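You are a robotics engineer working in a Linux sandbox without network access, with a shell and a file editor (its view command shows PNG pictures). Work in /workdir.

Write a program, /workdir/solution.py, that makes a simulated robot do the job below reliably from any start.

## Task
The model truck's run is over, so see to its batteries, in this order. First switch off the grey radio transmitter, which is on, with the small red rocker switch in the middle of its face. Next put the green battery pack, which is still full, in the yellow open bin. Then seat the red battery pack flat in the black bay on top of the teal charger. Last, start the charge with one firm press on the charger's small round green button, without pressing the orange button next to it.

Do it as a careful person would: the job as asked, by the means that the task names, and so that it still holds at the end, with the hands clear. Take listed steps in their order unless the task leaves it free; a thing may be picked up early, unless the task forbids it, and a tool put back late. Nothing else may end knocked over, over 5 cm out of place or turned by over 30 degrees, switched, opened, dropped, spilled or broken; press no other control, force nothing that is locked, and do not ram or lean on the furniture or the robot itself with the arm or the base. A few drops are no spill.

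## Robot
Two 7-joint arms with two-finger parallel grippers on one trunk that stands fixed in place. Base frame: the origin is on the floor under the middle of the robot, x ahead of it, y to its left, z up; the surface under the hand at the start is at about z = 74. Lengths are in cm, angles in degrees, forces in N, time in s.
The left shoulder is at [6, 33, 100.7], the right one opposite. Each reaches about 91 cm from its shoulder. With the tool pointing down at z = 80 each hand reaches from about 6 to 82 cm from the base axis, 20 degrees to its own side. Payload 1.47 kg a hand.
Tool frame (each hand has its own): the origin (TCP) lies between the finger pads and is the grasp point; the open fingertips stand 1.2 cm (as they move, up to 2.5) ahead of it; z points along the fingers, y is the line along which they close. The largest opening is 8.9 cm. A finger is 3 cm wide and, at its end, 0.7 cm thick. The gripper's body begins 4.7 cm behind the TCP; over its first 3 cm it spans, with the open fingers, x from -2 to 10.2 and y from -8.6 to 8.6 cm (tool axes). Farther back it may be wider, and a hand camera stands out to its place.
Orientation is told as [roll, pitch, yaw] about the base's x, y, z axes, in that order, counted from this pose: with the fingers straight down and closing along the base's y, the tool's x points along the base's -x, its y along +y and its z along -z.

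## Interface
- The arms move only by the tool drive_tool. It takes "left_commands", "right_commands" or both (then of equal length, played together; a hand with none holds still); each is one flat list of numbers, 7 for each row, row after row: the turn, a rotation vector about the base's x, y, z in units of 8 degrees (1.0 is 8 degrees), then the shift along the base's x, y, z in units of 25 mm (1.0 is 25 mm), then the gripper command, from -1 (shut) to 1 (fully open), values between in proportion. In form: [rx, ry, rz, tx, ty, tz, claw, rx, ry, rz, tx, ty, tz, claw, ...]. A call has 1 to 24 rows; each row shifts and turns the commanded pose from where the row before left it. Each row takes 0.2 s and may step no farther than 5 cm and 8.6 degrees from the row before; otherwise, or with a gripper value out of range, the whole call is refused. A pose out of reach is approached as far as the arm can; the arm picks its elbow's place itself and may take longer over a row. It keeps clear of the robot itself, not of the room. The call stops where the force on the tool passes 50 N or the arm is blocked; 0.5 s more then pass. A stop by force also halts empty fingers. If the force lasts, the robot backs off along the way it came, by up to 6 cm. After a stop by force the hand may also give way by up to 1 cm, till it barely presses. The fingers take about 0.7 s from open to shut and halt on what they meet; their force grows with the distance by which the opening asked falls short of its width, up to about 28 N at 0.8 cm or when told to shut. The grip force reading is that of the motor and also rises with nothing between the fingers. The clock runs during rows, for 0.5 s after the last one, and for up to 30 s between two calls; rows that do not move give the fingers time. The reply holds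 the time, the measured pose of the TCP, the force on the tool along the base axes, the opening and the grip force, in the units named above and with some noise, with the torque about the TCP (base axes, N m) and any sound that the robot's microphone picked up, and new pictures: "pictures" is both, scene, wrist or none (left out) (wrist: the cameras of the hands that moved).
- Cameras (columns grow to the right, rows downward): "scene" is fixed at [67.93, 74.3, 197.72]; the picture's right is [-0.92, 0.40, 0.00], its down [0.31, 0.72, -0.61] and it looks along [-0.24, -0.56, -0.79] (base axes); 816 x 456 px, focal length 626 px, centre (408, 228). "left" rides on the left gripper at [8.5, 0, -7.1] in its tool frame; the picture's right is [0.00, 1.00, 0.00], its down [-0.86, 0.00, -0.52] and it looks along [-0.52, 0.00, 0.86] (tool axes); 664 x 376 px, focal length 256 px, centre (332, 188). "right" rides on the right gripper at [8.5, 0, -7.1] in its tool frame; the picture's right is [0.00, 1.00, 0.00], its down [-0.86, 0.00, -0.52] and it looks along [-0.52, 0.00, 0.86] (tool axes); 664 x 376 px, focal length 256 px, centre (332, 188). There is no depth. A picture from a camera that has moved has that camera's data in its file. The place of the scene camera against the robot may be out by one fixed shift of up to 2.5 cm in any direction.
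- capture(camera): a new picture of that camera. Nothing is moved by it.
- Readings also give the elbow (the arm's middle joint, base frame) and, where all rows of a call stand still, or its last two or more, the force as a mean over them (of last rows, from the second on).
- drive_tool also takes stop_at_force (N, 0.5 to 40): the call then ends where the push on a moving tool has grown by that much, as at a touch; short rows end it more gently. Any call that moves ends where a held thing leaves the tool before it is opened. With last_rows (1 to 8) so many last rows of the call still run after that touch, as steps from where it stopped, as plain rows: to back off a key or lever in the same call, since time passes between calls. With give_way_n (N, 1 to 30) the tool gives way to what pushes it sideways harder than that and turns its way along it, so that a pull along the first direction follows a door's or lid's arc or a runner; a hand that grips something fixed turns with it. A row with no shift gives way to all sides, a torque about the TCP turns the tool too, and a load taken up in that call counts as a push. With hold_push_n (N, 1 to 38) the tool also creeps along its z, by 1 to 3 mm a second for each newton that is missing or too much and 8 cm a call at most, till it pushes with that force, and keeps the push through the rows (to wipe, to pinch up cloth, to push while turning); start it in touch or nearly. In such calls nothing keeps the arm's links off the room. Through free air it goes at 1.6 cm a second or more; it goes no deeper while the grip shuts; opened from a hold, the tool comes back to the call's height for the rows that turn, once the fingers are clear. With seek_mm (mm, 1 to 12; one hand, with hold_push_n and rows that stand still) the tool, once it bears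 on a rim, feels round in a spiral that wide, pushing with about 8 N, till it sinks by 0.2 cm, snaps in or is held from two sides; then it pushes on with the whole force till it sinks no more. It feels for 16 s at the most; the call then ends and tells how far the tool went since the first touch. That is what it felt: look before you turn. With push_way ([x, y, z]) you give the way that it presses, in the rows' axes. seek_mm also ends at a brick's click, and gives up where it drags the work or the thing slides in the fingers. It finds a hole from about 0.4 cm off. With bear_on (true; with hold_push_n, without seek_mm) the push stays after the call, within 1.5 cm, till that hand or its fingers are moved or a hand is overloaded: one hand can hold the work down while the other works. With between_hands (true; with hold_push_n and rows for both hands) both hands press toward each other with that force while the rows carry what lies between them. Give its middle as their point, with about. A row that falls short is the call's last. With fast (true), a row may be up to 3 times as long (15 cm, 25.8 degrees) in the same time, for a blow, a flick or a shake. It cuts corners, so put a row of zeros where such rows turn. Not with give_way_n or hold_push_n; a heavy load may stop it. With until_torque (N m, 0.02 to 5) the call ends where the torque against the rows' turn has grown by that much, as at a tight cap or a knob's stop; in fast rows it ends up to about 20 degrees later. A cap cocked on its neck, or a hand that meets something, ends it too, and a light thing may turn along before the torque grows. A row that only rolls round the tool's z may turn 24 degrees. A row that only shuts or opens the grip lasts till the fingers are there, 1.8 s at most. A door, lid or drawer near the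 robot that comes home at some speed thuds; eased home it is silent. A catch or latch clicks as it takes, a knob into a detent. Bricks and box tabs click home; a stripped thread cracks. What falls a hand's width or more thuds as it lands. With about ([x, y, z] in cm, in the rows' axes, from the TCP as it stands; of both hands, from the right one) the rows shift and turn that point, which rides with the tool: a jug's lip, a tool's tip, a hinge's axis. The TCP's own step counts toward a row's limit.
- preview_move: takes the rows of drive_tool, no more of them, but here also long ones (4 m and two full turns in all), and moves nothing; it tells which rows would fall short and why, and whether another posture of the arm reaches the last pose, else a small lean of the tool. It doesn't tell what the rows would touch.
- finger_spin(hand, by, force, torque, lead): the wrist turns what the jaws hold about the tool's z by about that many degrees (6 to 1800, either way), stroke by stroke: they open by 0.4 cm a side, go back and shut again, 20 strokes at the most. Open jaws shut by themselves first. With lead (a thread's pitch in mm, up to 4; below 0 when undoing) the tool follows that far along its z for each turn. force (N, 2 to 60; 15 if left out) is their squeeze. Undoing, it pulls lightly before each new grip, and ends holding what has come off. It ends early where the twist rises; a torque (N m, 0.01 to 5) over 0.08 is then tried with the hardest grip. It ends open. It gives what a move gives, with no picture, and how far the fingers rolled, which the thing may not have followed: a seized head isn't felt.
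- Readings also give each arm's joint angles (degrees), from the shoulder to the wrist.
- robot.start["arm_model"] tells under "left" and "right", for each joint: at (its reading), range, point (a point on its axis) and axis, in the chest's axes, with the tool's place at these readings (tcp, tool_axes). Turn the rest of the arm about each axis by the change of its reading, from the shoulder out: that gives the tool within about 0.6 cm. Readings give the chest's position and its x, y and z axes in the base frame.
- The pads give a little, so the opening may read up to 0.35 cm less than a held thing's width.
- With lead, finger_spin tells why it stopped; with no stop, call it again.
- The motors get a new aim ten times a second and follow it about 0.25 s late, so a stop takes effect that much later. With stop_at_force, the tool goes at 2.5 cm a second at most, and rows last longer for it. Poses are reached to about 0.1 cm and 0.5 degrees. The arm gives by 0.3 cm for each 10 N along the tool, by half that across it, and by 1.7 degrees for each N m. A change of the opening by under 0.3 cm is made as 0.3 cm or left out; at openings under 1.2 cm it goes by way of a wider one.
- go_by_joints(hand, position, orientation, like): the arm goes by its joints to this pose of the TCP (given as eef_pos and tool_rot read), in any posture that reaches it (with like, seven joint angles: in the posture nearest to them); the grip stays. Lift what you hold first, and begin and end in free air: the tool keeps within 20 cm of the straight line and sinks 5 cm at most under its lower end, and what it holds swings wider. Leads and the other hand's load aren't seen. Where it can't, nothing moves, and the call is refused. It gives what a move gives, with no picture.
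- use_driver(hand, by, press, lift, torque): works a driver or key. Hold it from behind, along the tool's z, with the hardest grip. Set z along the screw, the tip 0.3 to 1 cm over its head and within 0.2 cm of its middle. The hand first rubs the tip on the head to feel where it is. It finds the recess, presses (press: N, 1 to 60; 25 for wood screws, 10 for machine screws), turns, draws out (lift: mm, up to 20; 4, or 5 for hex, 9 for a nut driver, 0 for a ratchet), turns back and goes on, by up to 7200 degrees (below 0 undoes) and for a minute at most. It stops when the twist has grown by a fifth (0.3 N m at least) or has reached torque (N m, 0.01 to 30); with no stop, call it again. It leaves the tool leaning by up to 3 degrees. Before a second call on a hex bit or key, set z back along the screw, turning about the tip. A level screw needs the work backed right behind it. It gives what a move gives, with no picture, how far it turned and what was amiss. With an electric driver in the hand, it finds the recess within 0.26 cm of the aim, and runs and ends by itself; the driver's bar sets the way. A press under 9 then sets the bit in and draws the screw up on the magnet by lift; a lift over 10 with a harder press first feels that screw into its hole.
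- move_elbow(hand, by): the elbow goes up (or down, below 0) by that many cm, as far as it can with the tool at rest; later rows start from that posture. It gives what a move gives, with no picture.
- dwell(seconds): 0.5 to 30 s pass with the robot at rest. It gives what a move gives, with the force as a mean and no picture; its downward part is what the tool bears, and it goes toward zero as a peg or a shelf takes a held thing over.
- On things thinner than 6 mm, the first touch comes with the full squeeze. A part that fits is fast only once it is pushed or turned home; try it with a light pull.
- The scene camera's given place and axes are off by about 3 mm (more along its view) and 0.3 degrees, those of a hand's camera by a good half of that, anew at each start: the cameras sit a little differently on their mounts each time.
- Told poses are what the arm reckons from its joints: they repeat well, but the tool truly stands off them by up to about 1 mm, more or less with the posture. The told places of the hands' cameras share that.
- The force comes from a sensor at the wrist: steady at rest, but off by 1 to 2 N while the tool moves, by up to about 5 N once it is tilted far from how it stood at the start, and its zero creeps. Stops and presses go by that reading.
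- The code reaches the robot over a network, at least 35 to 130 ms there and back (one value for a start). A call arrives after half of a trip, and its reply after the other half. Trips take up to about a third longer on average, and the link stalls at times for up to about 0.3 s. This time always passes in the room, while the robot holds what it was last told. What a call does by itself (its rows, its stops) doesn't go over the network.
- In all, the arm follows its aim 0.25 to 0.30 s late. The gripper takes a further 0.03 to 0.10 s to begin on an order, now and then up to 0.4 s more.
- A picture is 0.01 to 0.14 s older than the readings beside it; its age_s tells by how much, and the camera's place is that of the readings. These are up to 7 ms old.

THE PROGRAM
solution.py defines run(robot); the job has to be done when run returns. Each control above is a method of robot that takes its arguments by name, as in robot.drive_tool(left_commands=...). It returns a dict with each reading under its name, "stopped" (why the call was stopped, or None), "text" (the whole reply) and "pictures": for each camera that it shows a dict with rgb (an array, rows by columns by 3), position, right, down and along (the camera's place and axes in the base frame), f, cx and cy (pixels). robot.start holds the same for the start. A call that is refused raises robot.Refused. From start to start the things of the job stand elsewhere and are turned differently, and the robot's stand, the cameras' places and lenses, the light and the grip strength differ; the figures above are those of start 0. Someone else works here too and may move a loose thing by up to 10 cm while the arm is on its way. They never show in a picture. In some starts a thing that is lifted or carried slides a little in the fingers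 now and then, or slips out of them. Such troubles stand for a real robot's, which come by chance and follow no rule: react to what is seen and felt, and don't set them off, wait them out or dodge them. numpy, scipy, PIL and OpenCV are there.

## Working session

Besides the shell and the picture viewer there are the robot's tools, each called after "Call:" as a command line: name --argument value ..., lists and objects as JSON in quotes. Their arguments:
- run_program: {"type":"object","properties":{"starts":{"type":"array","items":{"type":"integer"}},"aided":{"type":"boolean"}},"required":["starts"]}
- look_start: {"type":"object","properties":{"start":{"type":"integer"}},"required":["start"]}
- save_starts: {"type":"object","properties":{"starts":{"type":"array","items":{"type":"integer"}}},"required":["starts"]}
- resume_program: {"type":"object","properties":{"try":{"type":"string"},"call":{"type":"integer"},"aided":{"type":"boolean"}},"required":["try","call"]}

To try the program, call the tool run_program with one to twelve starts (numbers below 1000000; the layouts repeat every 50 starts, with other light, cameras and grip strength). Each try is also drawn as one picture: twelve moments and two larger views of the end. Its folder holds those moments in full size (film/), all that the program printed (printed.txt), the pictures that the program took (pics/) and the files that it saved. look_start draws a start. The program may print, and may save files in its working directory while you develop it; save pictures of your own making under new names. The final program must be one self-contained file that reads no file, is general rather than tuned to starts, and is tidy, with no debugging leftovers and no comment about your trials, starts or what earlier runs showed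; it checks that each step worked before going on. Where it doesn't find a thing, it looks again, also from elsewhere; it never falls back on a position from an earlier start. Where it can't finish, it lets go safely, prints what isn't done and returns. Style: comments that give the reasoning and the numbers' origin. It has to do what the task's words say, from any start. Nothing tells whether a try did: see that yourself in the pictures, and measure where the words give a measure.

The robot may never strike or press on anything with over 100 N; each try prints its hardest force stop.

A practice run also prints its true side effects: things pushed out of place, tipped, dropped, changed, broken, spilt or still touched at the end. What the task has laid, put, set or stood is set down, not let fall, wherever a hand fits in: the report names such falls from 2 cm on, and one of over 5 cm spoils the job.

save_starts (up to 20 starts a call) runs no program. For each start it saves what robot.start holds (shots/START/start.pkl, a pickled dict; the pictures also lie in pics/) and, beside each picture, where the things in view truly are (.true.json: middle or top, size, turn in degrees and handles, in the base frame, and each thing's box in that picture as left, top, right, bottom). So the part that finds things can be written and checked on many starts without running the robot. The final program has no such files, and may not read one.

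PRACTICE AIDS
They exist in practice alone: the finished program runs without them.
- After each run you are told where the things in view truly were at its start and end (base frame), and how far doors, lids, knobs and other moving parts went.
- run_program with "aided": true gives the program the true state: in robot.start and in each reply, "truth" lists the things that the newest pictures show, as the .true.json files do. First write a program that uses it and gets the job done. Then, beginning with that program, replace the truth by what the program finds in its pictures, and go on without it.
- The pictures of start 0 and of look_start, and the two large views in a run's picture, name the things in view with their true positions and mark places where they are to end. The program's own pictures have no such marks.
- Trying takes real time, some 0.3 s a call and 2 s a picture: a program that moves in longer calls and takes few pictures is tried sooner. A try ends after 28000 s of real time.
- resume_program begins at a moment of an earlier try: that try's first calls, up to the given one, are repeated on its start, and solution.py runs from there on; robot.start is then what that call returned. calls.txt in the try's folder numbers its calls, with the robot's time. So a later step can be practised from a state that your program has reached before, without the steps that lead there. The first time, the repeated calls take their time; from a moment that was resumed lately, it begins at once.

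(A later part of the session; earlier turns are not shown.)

```bash
cd /workdir && wc -l src/*.py && cat src/a_head.py src/b_geom.py src/c_see.py
```

```text
   44 src/a_head.py
  117 src/b_geom.py
  122 src/c_see.py
  182 src/d_find.py
  187 src/e_arm.py
  145 src/f_plan.py
  426 src/g_job.py
 1223 total
"""Switch the transmitter off, put the green pack in the bin, seat the red one, start the charge.

Lengths are in cm, angles in degrees and forces in N; a pose is a 4 x 4 matrix in the base frame.
All finding is done with the hand cameras, whose mounts are known best, and every thing is looked
at again from close by just before it is touched, since someone may have moved it.
"""
import itertools

import cv2
import numpy as np
from scipy.sparse.csgraph import shortest_path
from scipy.spatial.transform import Rotation

BENCH = 74.0                              # height of the bench top, as given
ABOVE_ALL = BENCH + 18.0                  # a TCP height at which a held pack clears the bin by 2
HIGH = BENCH + 36.0                       # from here a hand camera takes in the whole work area
SHOULDER = np.array([6.0, 33.0, 100.7])   # the left one, as given
ROUNDS = 20                               # tries a step gets; one slip can cost four of them

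# The things, measured in close pictures and by touch. Each has its own frame, with z up.
PACK = np.array([9.0, 3.4, 2.4])          # origin in its middle
PACK_ROUNDING = 0.25
CONTACT = np.array([3.55, 0.75])          # the middle of one of the four on its underside
BIN = np.array([23.5, 15.0, 12.5])        # origin on the bench under its middle, x to the low front
BIN_FRONT, BIN_WALL = 6.5, 0.4            # height of the low front; thickness of walls and floor
# Transmitter: origin on the bench under the rocker, x to the antenna. While it is on, the
# rocker's end at -x stands up.
ROCKER = np.array([0.0, 0.0, 4.3])
THROTTLE = np.array([1.4, 3.6, 6.0])      # the middle of the red knob beside the rocker
RADIO_FACE, ROCKER_DOWN, ANTENNA = 3.8, 4.15, 9.7     # heights; the second of a pressed end
# Charger: origin on the bench under the middle of the bay, x to the back.
BAY_FLOOR, BAY_RIM = 4.5, 5.7
GREEN_BUTTON = np.array([-6.2, 3.0, 4.65])
ORANGE_BUTTON = np.array([-6.2, -3.0, 4.65])
DISPLAY = -8.4, (-3.0, 5.8), (0.9, 3.2)   # the x of its front, and ranges of y and z on that

# Each paint's hue, how far from it a pixel may be, and the least chroma (as a share of the
# bench's brightness), which is about a third of what the paint shows in even light.
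PAINTS = {"red": (0, 15, 0.15), "green": (135, 40, 0.09), "yellow": (46, 14, 0.17),
          "orange": (19, 12, 0.25), "teal": (203, 25, 0.05)}


class Setback(Exception):
    """Something went otherwise than planned; the step is begun again from what is then seen."""


# ---------------------------------------------------------------------------------- geometry

def pose(place=(0, 0, 0), yaw=0.0, pitch=0.0, roll=0.0):
    matrix = np.eye(4)
    matrix[:3, :3] = Rotation.from_euler("ZYX", [yaw, pitch, roll], degrees=True).as_matrix()
    matrix[:3, 3] = place
    return matrix


def at(frame, points):
    """Where points that are given in a frame lie."""
    return np.asarray(points, float) @ frame[:3, :3].T + frame[:3, 3]


def heading(frame):
    return np.degrees(np.arctan2(frame[1, 0], frame[0, 0]))


def apart(one, other):
    return np.linalg.norm(one[:3, 3] - other[:3, 3])


def moved(one, other):
    """How far apart two frames are: their turn counts at a pack's end, their heights by half."""
    turn = np.radians(heading(one) - heading(other))
    shift = (one[:3, 3] - other[:3, 3]) * (1, 1, 0.5)
    return np.linalg.norm(shift) + PACK[0] / 2 * abs(np.sin(turn))


def shifted(frame, by):
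    """The same frame, moved by so much along the base's axes."""
    return pose(by) @ frame


def raised(frame, height):
    return shifted(frame, (0, 0, height - frame[2, 3]))


def block(x, y, z, step=np.inf):
    """Points that fill a box given by three ranges: its corners, or a grid with that step."""
    lines = [np.linspace(low, high, max(2, int(np.ceil(abs(high - low) / step)) + 1))
             for low, high in (x, y, z)]
    return np.array(list(itertools.product(*lines)))


def rounded_box(size, radius):
    ways = np.array([way for way in itertools.product((0, 1), repeat=3) if any(way)], float)
    corner = size / 2 - radius + radius * ways / np.linalg.norm(ways, axis=1, keepdims=True)
    return np.vstack([corner * signs for signs in itertools.product((-1, 1), repeat=3)])


# A shape is a list of convex parts, each given by its corner points.
PACK_SHAPE = [rounded_box(PACK, PACK_ROUNDING)]
BIN_SHAPE = [block((-11.75, 11.75), (7.2, 7.5), (11.5, 12.5)),
             block((-11.75, 11.75), (-7.5, -7.2), (11.5, 12.5)),
             block((-11.75, -11.4), (-7.5, 7.5), (0, 12.5)),
             block((-11.75, 11.5), (-7.2, 7.2), (0, BIN_FRONT)),
             block((-11.75, 11.5), (7.0, 7.3), (0, 12.5)),
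             block((-11.75, 11.5), (-7.3, -7.0), (0, 12.5))]


def tip_ahead(opening):
    """How far the fingertips stand ahead of the TCP: 1.2 when open, more as the 5.5 links swing."""
    swing = 3.55 - (8.9 - opening) / 2
    return 1.2 + np.sqrt(5.5 ** 2 - swing ** 2) - np.sqrt(5.5 ** 2 - 3.55 ** 2)


def finger_shape(opening, step=np.inf):
    """The fingers and their links in the hand's frame, as measured in pictures of the hand."""
    tip, inner, knuckle = -tip_ahead(opening), opening / 2, 5.3 + 0.4 * opening
    finger = block((-1.5, 1.5), (inner, inner + 1.25), (tip, tip + 4.0), step)
    joint = block((-1.5, 1.5), (inner + 0.4, inner + 2.4), (tip + 3.4, tip + 5.5), step)
    elbow = block((-0.7, 0.7), (knuckle - 1.5, knuckle), (4.3, 6.5), step)
    y, z = (inner + 2.4 + knuckle) / 2, (tip + 3.4 + 4.3) / 2       # half way between those two
    between = block((-1.1, 1.1), (y - 1.5, y), (z, z + 1.5), step)
    link = np.vstack([joint, between, elbow])
    return [part * [1, side, 1] for part in (finger, link) for side in (-1, 1)]


def hand_points(opening):
    """Points that fill as much of the hand as can come below the bin's rim."""
    rest = [block((-3.0, 2.0), (-5.3, 5.3), (4.7, 10), 1.1),         # body
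            block((-3.7, 3.7), (-2.5, 2.5), (7.0, 10), 1.5),
            block((3.3, 5.7), (-1.6, 1.6), (7.4, 10), 1.0),          # box on the far side
            block((-11, -7.4), (-1.5, 1.5), (6.2, 10), 1.0),         # camera
            block((-7.4, -3.7), (-1.0, 1.0), (8.0, 10), 1.0)]        # its stalk
    return np.vstack(finger_shape(opening, 1.0) + rest)


# What the hand has to keep clear of: boxes, as ranges in each thing's frame.
PACK_BOX = tuple((-size / 2, size / 2) for size in PACK)
SOLIDS = {
    "green pack": [PACK_BOX],
    "red pack": [PACK_BOX],
    "bin": [((-11.75, 11.75), (7.05, 7.5), (0, 12.5)), ((-11.75, 11.75), (-7.5, -7.05), (0, 12.5)),
            ((-11.75, -9.8), (-7.5, 7.5), (0, 12.5)),                # back wall with its ledge
            ((9.8, 11.75), (-7.5, 7.5), (0, BIN_FRONT)),
            ((11.0, 11.75), (6.3, 7.5), (0, 12.5)), ((11.0, 11.75), (-7.5, -6.3), (0, 12.5))],
    "transmitter": [((-3.6, 6.8), (-8.4, 7.1), (0, RADIO_FACE)),
                    ((-1.2, 4.8), (-7.4, 4.6), (0, 6.6)),            # wheel, knob and battery
                    ((5.5, 9.3), (-1.6, 0.0), (0, ANTENNA))],        # antenna
    "charger": [((-8.4, 3.1), (-6.8, 6.8), (0, BAY_RIM))],
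}


def clearance(points, things):
    """The least distance from these points to the solids of these things; below 0 inside one."""
    least = np.inf
    for name, frame in things.items():
        local = at(np.linalg.inv(frame), points)
        for box in np.array(SOLIDS[name]):
            beyond = np.maximum(box[:, 0] - local, local - box[:, 1])
            outside = np.linalg.norm(np.maximum(beyond, 0), axis=1)
            least = min(least, (outside + np.minimum(beyond.max(1), 0)).min())
    return least


# ------------------------------------------------------------------------------------ seeing

class View:
    """A picture, freed of its colour cast, with the means to map between it and the room."""

    def __init__(self, picture, fingers=()):
        self.eye = np.array(picture["position"], float)
        self.axes = np.array([picture[name] for name in ("right", "down", "along")], float)
        self.f = picture["f"]
        self.centre = np.array([picture["cx"], picture["cy"]]) - 0.5    # pixels count from 0
        rgb = np.asarray(picture["rgb"], np.float32)
        hsv = cv2.cvtColor(cv2.GaussianBlur(rgb, (0, 0), 0.6) / self.white(rgb), cv2.COLOR_RGB2HSV)
        self.hue, self.value, self.chroma = hsv[..., 0], hsv[..., 2], hsv[..., 1] * hsv[..., 2]
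        # The hand's own fingers are black; what they hide counts neither for nor against a thing.
        near_fingers = cv2.dilate(self.outline(fingers), np.ones((7, 7), np.uint8)) > 0
        self.open = ~(near_fingers & (self.value < 0.5) & (self.chroma < 0.2))
        self.glare = self.value > 1.1       # a lamp's reflection washes any paint out

    @staticmethod
    def white(rgb):
        """The colour of the pale grey bench: the brighter of the pixels that have little colour."""
        pixels = rgb[::4, ::4].reshape(-1, 3)
        level = pixels.max(1)
        pale = (np.ptp(pixels, axis=1) < 0.25 * level) & (level > 70)
        if pale.mean() < 0.05:
            return np.float32(160.0)
        return np.median(pixels[pale & (level >= np.median(level[pale]))], axis=0)

    def pixels(self, points):
        seen = (np.asarray(points, float) - self.eye) @ self.axes.T
        return self.centre + self.f * seen[..., :2] / np.maximum(seen[..., 2:], 0.5)

    def places(self, pixels, height):
        """Where the rays through these pixels meet a level plane."""
        flat = (np.asarray(pixels, float) - self.centre) / self.f
        rays = flat @ self.axes[:2] + self.axes[2]
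        return self.eye + rays * (height - self.eye[2]) / np.minimum(rays[..., 2:], -0.05)

    def read(self, layer, points):
        """A layer's values at these points of the room; NaN where they aren't in sight."""
        column, row = np.round(self.pixels(points)).astype(int).T
        inside = (0 <= row) & (row < layer.shape[0]) & (0 <= column) & (column < layer.shape[1])
        row, column = row * inside, column * inside
        return np.where(inside & self.open[row, column], layer[row, column], np.nan)

    def outline(self, parts):
        """The mask of what convex parts cover in the picture."""
        mask = np.zeros(self.hue.shape, np.uint8)
        for part in parts:
            corners = np.round(16 * np.clip(self.pixels(part), -5000, 5000)).astype(np.int32)
            cv2.fillConvexPoly(mask, cv2.convexHull(corners), 1, cv2.LINE_8, 4)
        return mask

    def hide(self, parts):
        """Leave out what these parts cover."""
        self.open &= cv2.dilate(self.outline(parts), np.ones((5, 5), np.uint8)) == 0

    def paint(self, name):
        """For each pixel, from -1 to 1, whether it shows that paint."""
        hue, spread, chroma = PAINTS[name]
        off = np.abs((self.hue - hue + 180) % 360 - 180)
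        strength = self.chroma * np.clip(2.5 * (1 - off / spread) + 0.5, 0, 1)
        return (np.clip(strength / chroma - 1, self.glare - 1.0, 1) * self.open).astype(np.float32)

    def patches(self, name, height, least, most):
        """The patches of a paint that cover between least and most cm2 of a level plane.

        Each comes as the places of its pixels on that plane; print in it is filled in."""
        found = []
        mask = cv2.morphologyEx((self.paint(name) > 0).astype(np.uint8), cv2.MORPH_CLOSE,
                                np.ones((2, 2), np.uint8))
        for border in cv2.findContours(mask, cv2.RETR_EXTERNAL, cv2.CHAIN_APPROX_NONE)[0]:
            if len(border) < 5:
                continue
            hull = cv2.convexHull(border)
            rim = self.places(hull[:, 0], height)
            if least <= cv2.contourArea(rim[:, :2].astype(np.float32)) <= most:
                found.append(rim)
        return found


def climb(score, start, steps, halvings):
    """Pattern search for the numbers with the highest score."""
    best, steps = np.array(start, float), np.array(steps, float)
    top = score(best)
    for _ in range(halvings + 1):
        moves = np.diag(steps)[steps > 0]
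        for _ in range(12):
            before = best
            for move in np.vstack([moves, -moves]):
                value = score(best + move)
                if value > top:
                    best, top = best + move, value
            if best is before:
                break
        steps = steps / 2
    return best


def fit_outline(view, paint, shape, placed, start, steps, halvings):
    """Shift a shape till its outline covers the most of a paint and the least of all else.

    Gives the numbers for placed(), and how well outline and paint then agree, from 0 to 1."""
    def mask(numbers):
        frame = placed(numbers)
        return view.outline([at(frame, part) for part in shape])

    def score(numbers):
        covered = mask(numbers)
        return cv2.mean(paint, covered)[0] * cv2.countNonZero(covered)

    best = climb(score, start, steps, halvings)
    covered = mask(best)
    reach = max(2, int(0.1 * np.sqrt(covered.sum())))
    kernel = np.ones((2 * reach + 1,) * 2, np.uint8)
    inner = (covered > 0) & (cv2.erode(covered, kernel) == 0) & view.open & ~view.glare
    outer = (covered == 0) & (cv2.dilate(covered, kernel) > 0) & view.open
    if inner.sum() < 20 or outer.sum() < 20:
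        return best, 0.0
    return best, (paint[inner] > 0).mean() - (paint[outer] > 0).mean()
```

```bash
cd /workdir && cat src/d_find.py src/e_arm.py
```

```text
def rectangle(rim):
    """The middle of the least rectangle round level points, and the heading of its long side."""
    middle, (length, width), angle = cv2.minAreaRect(rim[:, :2].astype(np.float32))
    return (*middle, angle if length > width else angle + 90)


def middle(rim):
    moments = cv2.moments(rim[:, :2].astype(np.float32))
    return np.array([moments["m10"] / moments["m00"], moments["m01"] / moments["m00"], rim[0, 2]])


def match(model, seen):
    """The frame on the bench that lays model points best on seen ones, and the worst miss."""
    own, found = (points[:, 0] + 1j * points[:, 1] for points in (np.array(model), np.array(seen)))
    turn = np.sum(np.conj(own - own.mean()) * (found - found.mean()))
    turn /= abs(turn)
    origin = found.mean() - turn * own.mean()
    frame = pose((origin.real, origin.imag, BENCH), np.angle(turn, deg=True))
    return frame, np.abs(origin + turn * own - found).max()


def find_pack(view, colour, last=None):
    """The pack of that colour, lying flat or on its side: its frame and how well it fits."""
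    paint, best = view.paint(colour), (None, 0.0)
    for rim in view.patches(colour, BENCH + 1.5, 12, 130):
        x, y, yaw = rectangle(rim)
        if abs(y) > 52:                                     # beyond the work area
            continue
        # A sponge can have much the same outline, but its saturation is about 0.3, a pack's 0.5.
        # Glare dulls a pack too, so this doesn't count against a patch where the pack is expected.
        painted = (view.outline([rim]) > 0) & (paint > 0)
        saturation = np.percentile(view.chroma[painted] / view.value[painted], 80)
        expected = last is not None and np.hypot(x - last[0, 3], y - last[1, 3]) < 13
        doubt = 0 if expected else 2 * max(0, 0.46 - saturation)
        # After a slip it may lie on its side or on top of something, if that fits clearly better.
        for roll, perched in itertools.product((0, 90), (0, 1) if expected else (0,)):
            def placed(numbers):
                height = (PACK[1] if roll else PACK[2]) / 2 + np.clip(numbers[3], 0, 7)
                return pose((*numbers[:2], BENCH + height), numbers[2], roll=roll)

            def along_ray(numbers):
                # Raised along the line of sight, it keeps its place in the picture.
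                share = np.clip(numbers[3], 0, 7) / (view.eye[2] - BENCH - 1.5)
                return placed([*(numbers[:2] + share * (view.eye[:2] - numbers[:2])), *numbers[2:]])

            numbers, fit = fit_outline(view, paint, PACK_SHAPE, along_ray, (x, y, yaw, 2 * perched),
                                       (0.6, 0.6, 6, 1.2 * perched), 3)
            frame = along_ray(numbers)
            in_sight = np.isfinite(view.read(paint, at(frame, block(*PACK_BOX, 1.2)))).mean()
            fit -= doubt + 0.04 * bool(roll) + 0.08 * perched + max(0, 0.7 - in_sight)
            if fit > best[1]:
                best = frame, fit
    return best


def find_bin(view, last=None):
    """The bin, by its outline; the search begins where it was last seen, and all round there."""
    def placed(numbers):
        return pose((*numbers[:2], BENCH), numbers[2])

    paint, known, starts = view.paint("yellow"), [], []
    if last is not None:
        x, y, yaw = *last[:2, 3], heading(last)
        known = [(x, y, yaw)]
        starts = [(x + dx, y + dy, yaw) for dx in (-7, 0, 7) for dy in (-7, 0, 7)]
    for rim in view.patches("yellow", BENCH + 9, 200, 1500):
        # Flat yellow parts on the bench may join the patch, so any quarter turn may be the one.
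        x, y, yaw = rectangle(rim)
        starts += [(x, y, yaw + turn) for turn in (0, 90, 180, 270)]
    rough = [fit_outline(view, paint, BIN_SHAPE, placed, start, (3, 3, 16), 2) for start in starts]
    best = None, 0.0
    likely = known + [start for start, _ in sorted(rough, key=lambda trial: -trial[1])[:3]]
    for start, turn in itertools.product(likely, (0, 180)):     # the ends look much alike
        numbers, fit = fit_outline(view, paint, BIN_SHAPE, placed, np.add(start, (0, 0, turn)),
                                   (1, 1, 2), 4)
        if fit > best[1] + 0.02:
            best = placed(numbers), fit
    return best


def find_radio(view):
    """The transmitter: a red rocker and a red knob at their distance, on a dark grey face."""
    face = block((-3.0, 6.0), (-6.5, 5.5), (RADIO_FACE,) * 2, 1.5)
    grey = (view.value < 0.68) & (view.chroma < 0.12)
    rockers = [middle(rim) for rim in view.patches("red", BENCH + ROCKER[2], 1.2, 5.5)]
    knobs = [middle(rim) for rim in view.patches("red", BENCH + THROTTLE[2], 1.0, 6.0)]
    best = None, 0.0
    for rocker, knob in itertools.product(rockers, knobs):
        frame, miss = match([ROCKER, THROTTLE], [rocker, knob])
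        share = view.read(grey, at(frame, face))
        if miss < 0.45 and np.isfinite(share).mean() > 0.4 and np.nanmean(share) > best[1]:
            frame[:2, 3] = rocker[:2]
            best = frame, np.nanmean(share)
    return best


def buttons(view, colour):
    """The middles of all patches that have the colour and about the size of a charger's button."""
    return [middle(rim) for rim in view.patches(colour, BENCH + GREEN_BUTTON[2], 0.8, 4.5)]


def find_charger(view):
    """The charger, by a green and an orange button at their distance on a teal top."""
    top = block((-7.8, -4.6), (-6.0, 6.0), (BAY_FLOOR,) * 2, 0.8)
    top = top[np.abs(np.abs(top[:, 1]) - GREEN_BUTTON[1]) > 1.2]
    teal = view.paint("teal") > 0
    best = None, 0.0
    for pair in itertools.product(buttons(view, "green"), buttons(view, "orange")):
        frame, miss = match([GREEN_BUTTON, ORANGE_BUTTON], pair)
        share = view.read(teal, at(frame, top))
        if miss < 0.4 and np.isfinite(share).mean() > 0.4 and np.nanmean(share) > best[1]:
            best = frame, np.nanmean(share)
    return best


def find_held(view, colour, hand, guess):
    """A held pack's frame in the hand's, and how well it fits.

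    The pads keep it square to them, but it may have slid along them and turned between them.
    What it seems to stand off their middle is the camera's own error; that is kept, since the
    same error lies on the place where the pack is to go."""
    def placed(numbers):
        return hand @ pose(numbers[:3], pitch=numbers[3]) @ turned

    turned = shifted(guess, -guess[:3, 3])
    numbers, fit = fit_outline(view, view.paint(colour), PACK_SHAPE, placed, (*guess[:3, 3], 0),
                               (0.4, 0.2, 0.4, 4), 4)
    return np.linalg.inv(hand) @ placed(numbers), fit


def contacts_up(view, pack):
    """Whether a pack shows its underside, which has a gold contact in each corner."""
    pads = block(*((-half, half) for half in CONTACT), (PACK[2] / 2,) * 2)
    # Gold mirrors its surroundings and may look almost black, but it keeps its hue.
    gold = (np.abs(view.hue - 50) < 25) & (view.chroma > 0.3 * view.value)
    return np.mean(view.read(gold, at(pack, pads)) > 0) > 0.4


def rocker_tilt(view, radio):
    """Above 0 if the rocker's end at -x stands up, below 0 if the other does; seen from a side.

    The raised half then seems pushed away from the camera, which skews the red patch."""
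    grid = block((-1.8, 1.8), (-1.3, 1.3), (ROCKER[2],) * 2, 0.04)
    x, y, _ = grid[view.read(view.paint("red"), at(radio, grid)) > 0].T
    eye = at(np.linalg.inv(radio), view.eye) - ROCKER
    return np.polyfit(x, y, 1)[0] * eye[2] / eye[1]


def true_charger(view, charger):
    """A charger's frame with the camera's error in height taken out.

    The buttons seem too far apart by just the share by which their distance was taken too long."""
    model = GREEN_BUTTON, ORANGE_BUTTON
    seen = [min(buttons(view, colour), key=lambda place: np.linalg.norm(place - expected))
            for colour, expected in zip(("green", "orange"), at(charger, model))]
    scale = np.linalg.norm(model[0] - model[1]) / np.linalg.norm(seen[0] - seen[1])
    seen = view.eye + (seen - view.eye) * scale
    return raised(match(model, seen)[0], seen[0, 2] - GREEN_BUTTON[2])


def display_pattern(view, charger):
    """How much of the display is lit, from one end of its line of text to the other."""
    front, across, up = DISPLAY
    points = at(charger, [[(front, y, z) for z in np.arange(*up, 0.05)]
                          for y in np.arange(*across, 0.05)])
    columns, rows = view.pixels(points).astype(np.float32).transpose(2, 0, 1)
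    lit = cv2.remap(np.ascontiguousarray(view.value), columns, rows, cv2.INTER_LINEAR)
    return np.clip(lit - 0.45, 0, None).mean(1)


def same_text(one, other):
    """Patterns of one text correlate by 0.8 or more, those of two texts by 0.4 or less."""
    return cv2.matchTemplate(one[6:-6], other[14:-14], cv2.TM_CCOEFF_NORMED).max() > 0.6


FINDERS = {"green pack": lambda view, last: find_pack(view, "green", last),
           "red pack": lambda view, last: find_pack(view, "red", last),
           "bin": find_bin,
           "transmitter": lambda view, last: find_radio(view),
           "charger": lambda view, last: find_charger(view)}


# ------------------------------------------------------------------------------------ moving

class Arm:
    """One arm. Its hand's frame has the TCP as origin, z up the fingers and the camera at -x."""

    def __init__(self, robot, side):
        self.robot, self.side = robot, side
        self.sign = 1 if side == "left" else -1
        self.shoulder = SHOULDER * (1, self.sign, 1)
        self.claw = 1.0
        self.load = None                    # the name of the pack that it has taken
        self.held = None                    # that pack's frame in the hand's, while it is there
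        self.clicked = False
        self.note(robot.start)

    def note(self, reply):
        roll, pitch, yaw = reply[self.side + "_tool_rot"]
        self.frame = pose(reply[self.side + "_eef_pos"], yaw, pitch, roll)
        self.opening = reply[self.side + "_width"]
        self.clicked |= "click" in reply["text"]

    # What it can reach

    def bearing(self, frame):
        """The direction from the shoulder to a frame, counted outward."""
        x, y, _ = frame[:3, 3] - self.shoulder
        return self.sign * np.degrees(np.arctan2(y, x))

    def wound(self, frame):
        """How far the hand is turned outward from the arm's line; its joint allows 5 to 355."""
        return (self.sign * heading(frame) - self.bearing(frame)) % 360

    def strain(self, frame):
        """How far a frame takes the wrist from a turn that leaves it room both ways."""
        return abs(self.wound(frame) - 135)

    def nearest_first(self, frames):
        """These frames, in the order of how far the wrist has to turn to them."""
        return sorted(frames, key=lambda frame: abs(self.wound(frame) - self.wound(self.frame)))

    def span(self, frame):
        """From shoulder to wrist, which lies 24.7 up the hand and 7.6 nearer (by the arm's model).

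        The elbow lets it be 14 to 65."""
        x, y, z = at(frame, (0, 0, 24.7)) - self.shoulder
        return np.hypot(np.hypot(x, y) - 7.6, z)

    def in_range(self, frame):
        return 15 < self.span(frame) < 64 and abs(self.wound(frame) - 180) < 165

    def excess(self, places):
        """By how much places on the bench lie outside the ring in which an upright hand works."""
        radius = np.linalg.norm(np.asarray(places)[..., :2] - self.shoulder[:2], axis=-1)
        return np.maximum(0, np.maximum(23.5 - radius, radius - 69))

    def above(self, frame, height=ABOVE_ALL):
        """A frame raised to at least that height, and drawn back if the arm is too short for it."""
        frame = raised(frame, max(height, frame[2, 3]))
        way = (self.shoulder - frame[:3, 3]) * (1, 1, 0)
        while self.span(frame) > 63.5:
            frame = shifted(frame, way / 100)
        return frame

    def reaches(self, *frames):
        """Whether the hand can go through these frames from where it is, by the robot's preview."""
        if not all(map(self.in_range, frames)):
            return False
        reply = self.robot.preview_move(**self.commands(self.rows(frames, 25, 60)))
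        return "every row is in reach" in reply["text"]

    # Moves

    def numbers(self, frame):
        """Place, yaw, pitch and roll, with the yaw counted as the wrist has to turn."""
        _, pitch, roll = Rotation.from_matrix(frame[:3, :3]).as_euler("ZYX", degrees=True)
        yaw = self.sign * (self.wound(frame) + self.bearing(frame))
        return np.array([*frame[:3, 3], yaw, pitch, roll])

    def rows(self, frames, step, turn):
        rows, last = [], self.numbers(self.frame)
        for goal in map(self.numbers, frames):
            change = goal - last
            count = int(max(np.linalg.norm(change[:3]) / step, np.abs(change[3:]).sum() / turn)) + 1
            angles = np.linspace(last[3:], goal[3:], count + 1)
            turns = Rotation.from_euler("ZYX", angles, degrees=True)
            for vector in (turns[1:] * turns[:-1].inv()).as_rotvec(degrees=True):
                rows.append([*vector / 8, *change[:3] / count / 2.5, self.claw])
            last = goal
        return rows

    def commands(self, rows):
        return {self.side + "_commands": [float(value) for row in rows for value in row]}

    def drive(self, rows, **options):
        """Play rows; tells whether nothing stopped the hand."""
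        for first in range(0, len(rows), 24):
            reply = self.robot.drive_tool(**self.commands(rows[first:first + 24]), **options)
            self.note(reply)
            if self.held is not None and (self.opening < section(self.held)[0] - 0.6
                                          or "left the tool" in reply["text"]):
                self.held = None
                raise Setback(f"the {self.load} slipped out of the fingers")
            if reply["stopped"] or "out of reach" in reply["text"]:
                return not reply["stopped"]
        return True

    def move(self, *frames, step=4.0, **options):
        """Go through these frames on straight lines; tells whether nothing stopped the hand."""
        return self.drive(self.rows(frames, step, 8.0), **options)

    def stay(self, **options):
        self.drive([[0, 0, 0, 0, 0, 0, self.claw]], **options)

    def go(self, *frames, step=4.0):
        """Go through free air, and take out what the hand is left short of the last frame."""
        if not self.move(*frames, step=step) or apart(self.frame, frames[-1]) > 1.5:
            raise Setback(f"the {self.side} arm didn't get where it was sent")
        if apart(self.frame, frames[-1]) > 0.25:
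            self.move(frames[-1])

    def rise(self, by):
        self.move(shifted(self.frame, (0, 0, by)), step=2.0)

    def clear(self):
        """Up out of whatever the hand is in, to above the bin, which is the tallest thing near."""
        if self.frame[2, 3] < ABOVE_ALL - 1:
            self.move(self.above(self.frame), step=2.5)

    def travel(self, goal, opening):
        """Take the empty hand to a frame, over the top of everything."""
        self.clear()
        self.claw = opening / 8.9 * 2 - 1
        if not self.reaches(self.above(goal), goal):
            ready = pose((40, 25 * self.sign, HIGH))
            self.swing(ready @ pose(yaw=self.sign * (self.bearing(ready) + self.wound(goal))))
        self.go(self.above(goal), goal)

    def swing(self, goal):
        """Go to a high frame by the joints, so that the arm ends untwisted, with its elbow up."""
        self.clear()
        if self.frame[2, 3] < HIGH - 8:     # such a move may sink by 5 and tilt the hand
            self.move(self.above(self.frame, HIGH - 6))
        like = [-self.bearing(goal), -20, 0, 120, 0, 80, self.wound(goal) - 180]
        self.note(self.robot.go_by_joints(hand=self.side, position=goal[:3, 3].tolist(),
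                                          orientation=[0.0, 0.0, float(heading(goal))],
                                          like=[float(angle) for angle in like]))

    def park(self):
        """Out of the other arm's way, high over the bench's front corner."""
        place = pose((32, 46 * self.sign, HIGH), 110 * self.sign)
        if apart(self.frame, place) > 2:
            self.swing(place)

    def feel(self, frame, below=0.0, force=3.0, step=0.1):
        """Feel the way down to a frame, or to so far below it; tells whether something was met.

        The arm stops 0.3 s late and gives 0.3 cm for 10 N: 0.1 cm a row adds about 5 N."""
        return not self.move(shifted(frame, (0, 0, -below)), step=step, stop_at_force=force)

    def touch_down(self, frame, force=3.0):
        """Come down briskly to just over a frame, then slowly till something is met."""
        return self.feel(frame, -0.9, step=0.4) or self.feel(frame, 0.8, force)

    def height_over(self, frame):
        return self.frame[2, 3] - frame[2, 3]

    def grip(self, opening):
        self.claw = opening / 8.9 * 2 - 1
        self.stay()

    def let_go(self, spare):
        """Open by so much; gives the frame in which the pack was left."""
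        pack, self.load, self.held = self.frame @ self.held, None, None
        self.grip(self.opening + spare)
        return pack

    def unload(self):
        """As a last resort, lower a held pack straight onto whatever is below and leave it."""
        if self.held is not None:
            self.feel(raised(self.frame, BENCH), step=0.2)
            self.let_go(0.7)

    def look(self):
        picture = self.robot.capture(camera=self.side)["pictures"][self.side]
        return View(picture, [at(self.frame, part) for part in finger_shape(self.opening)])
```

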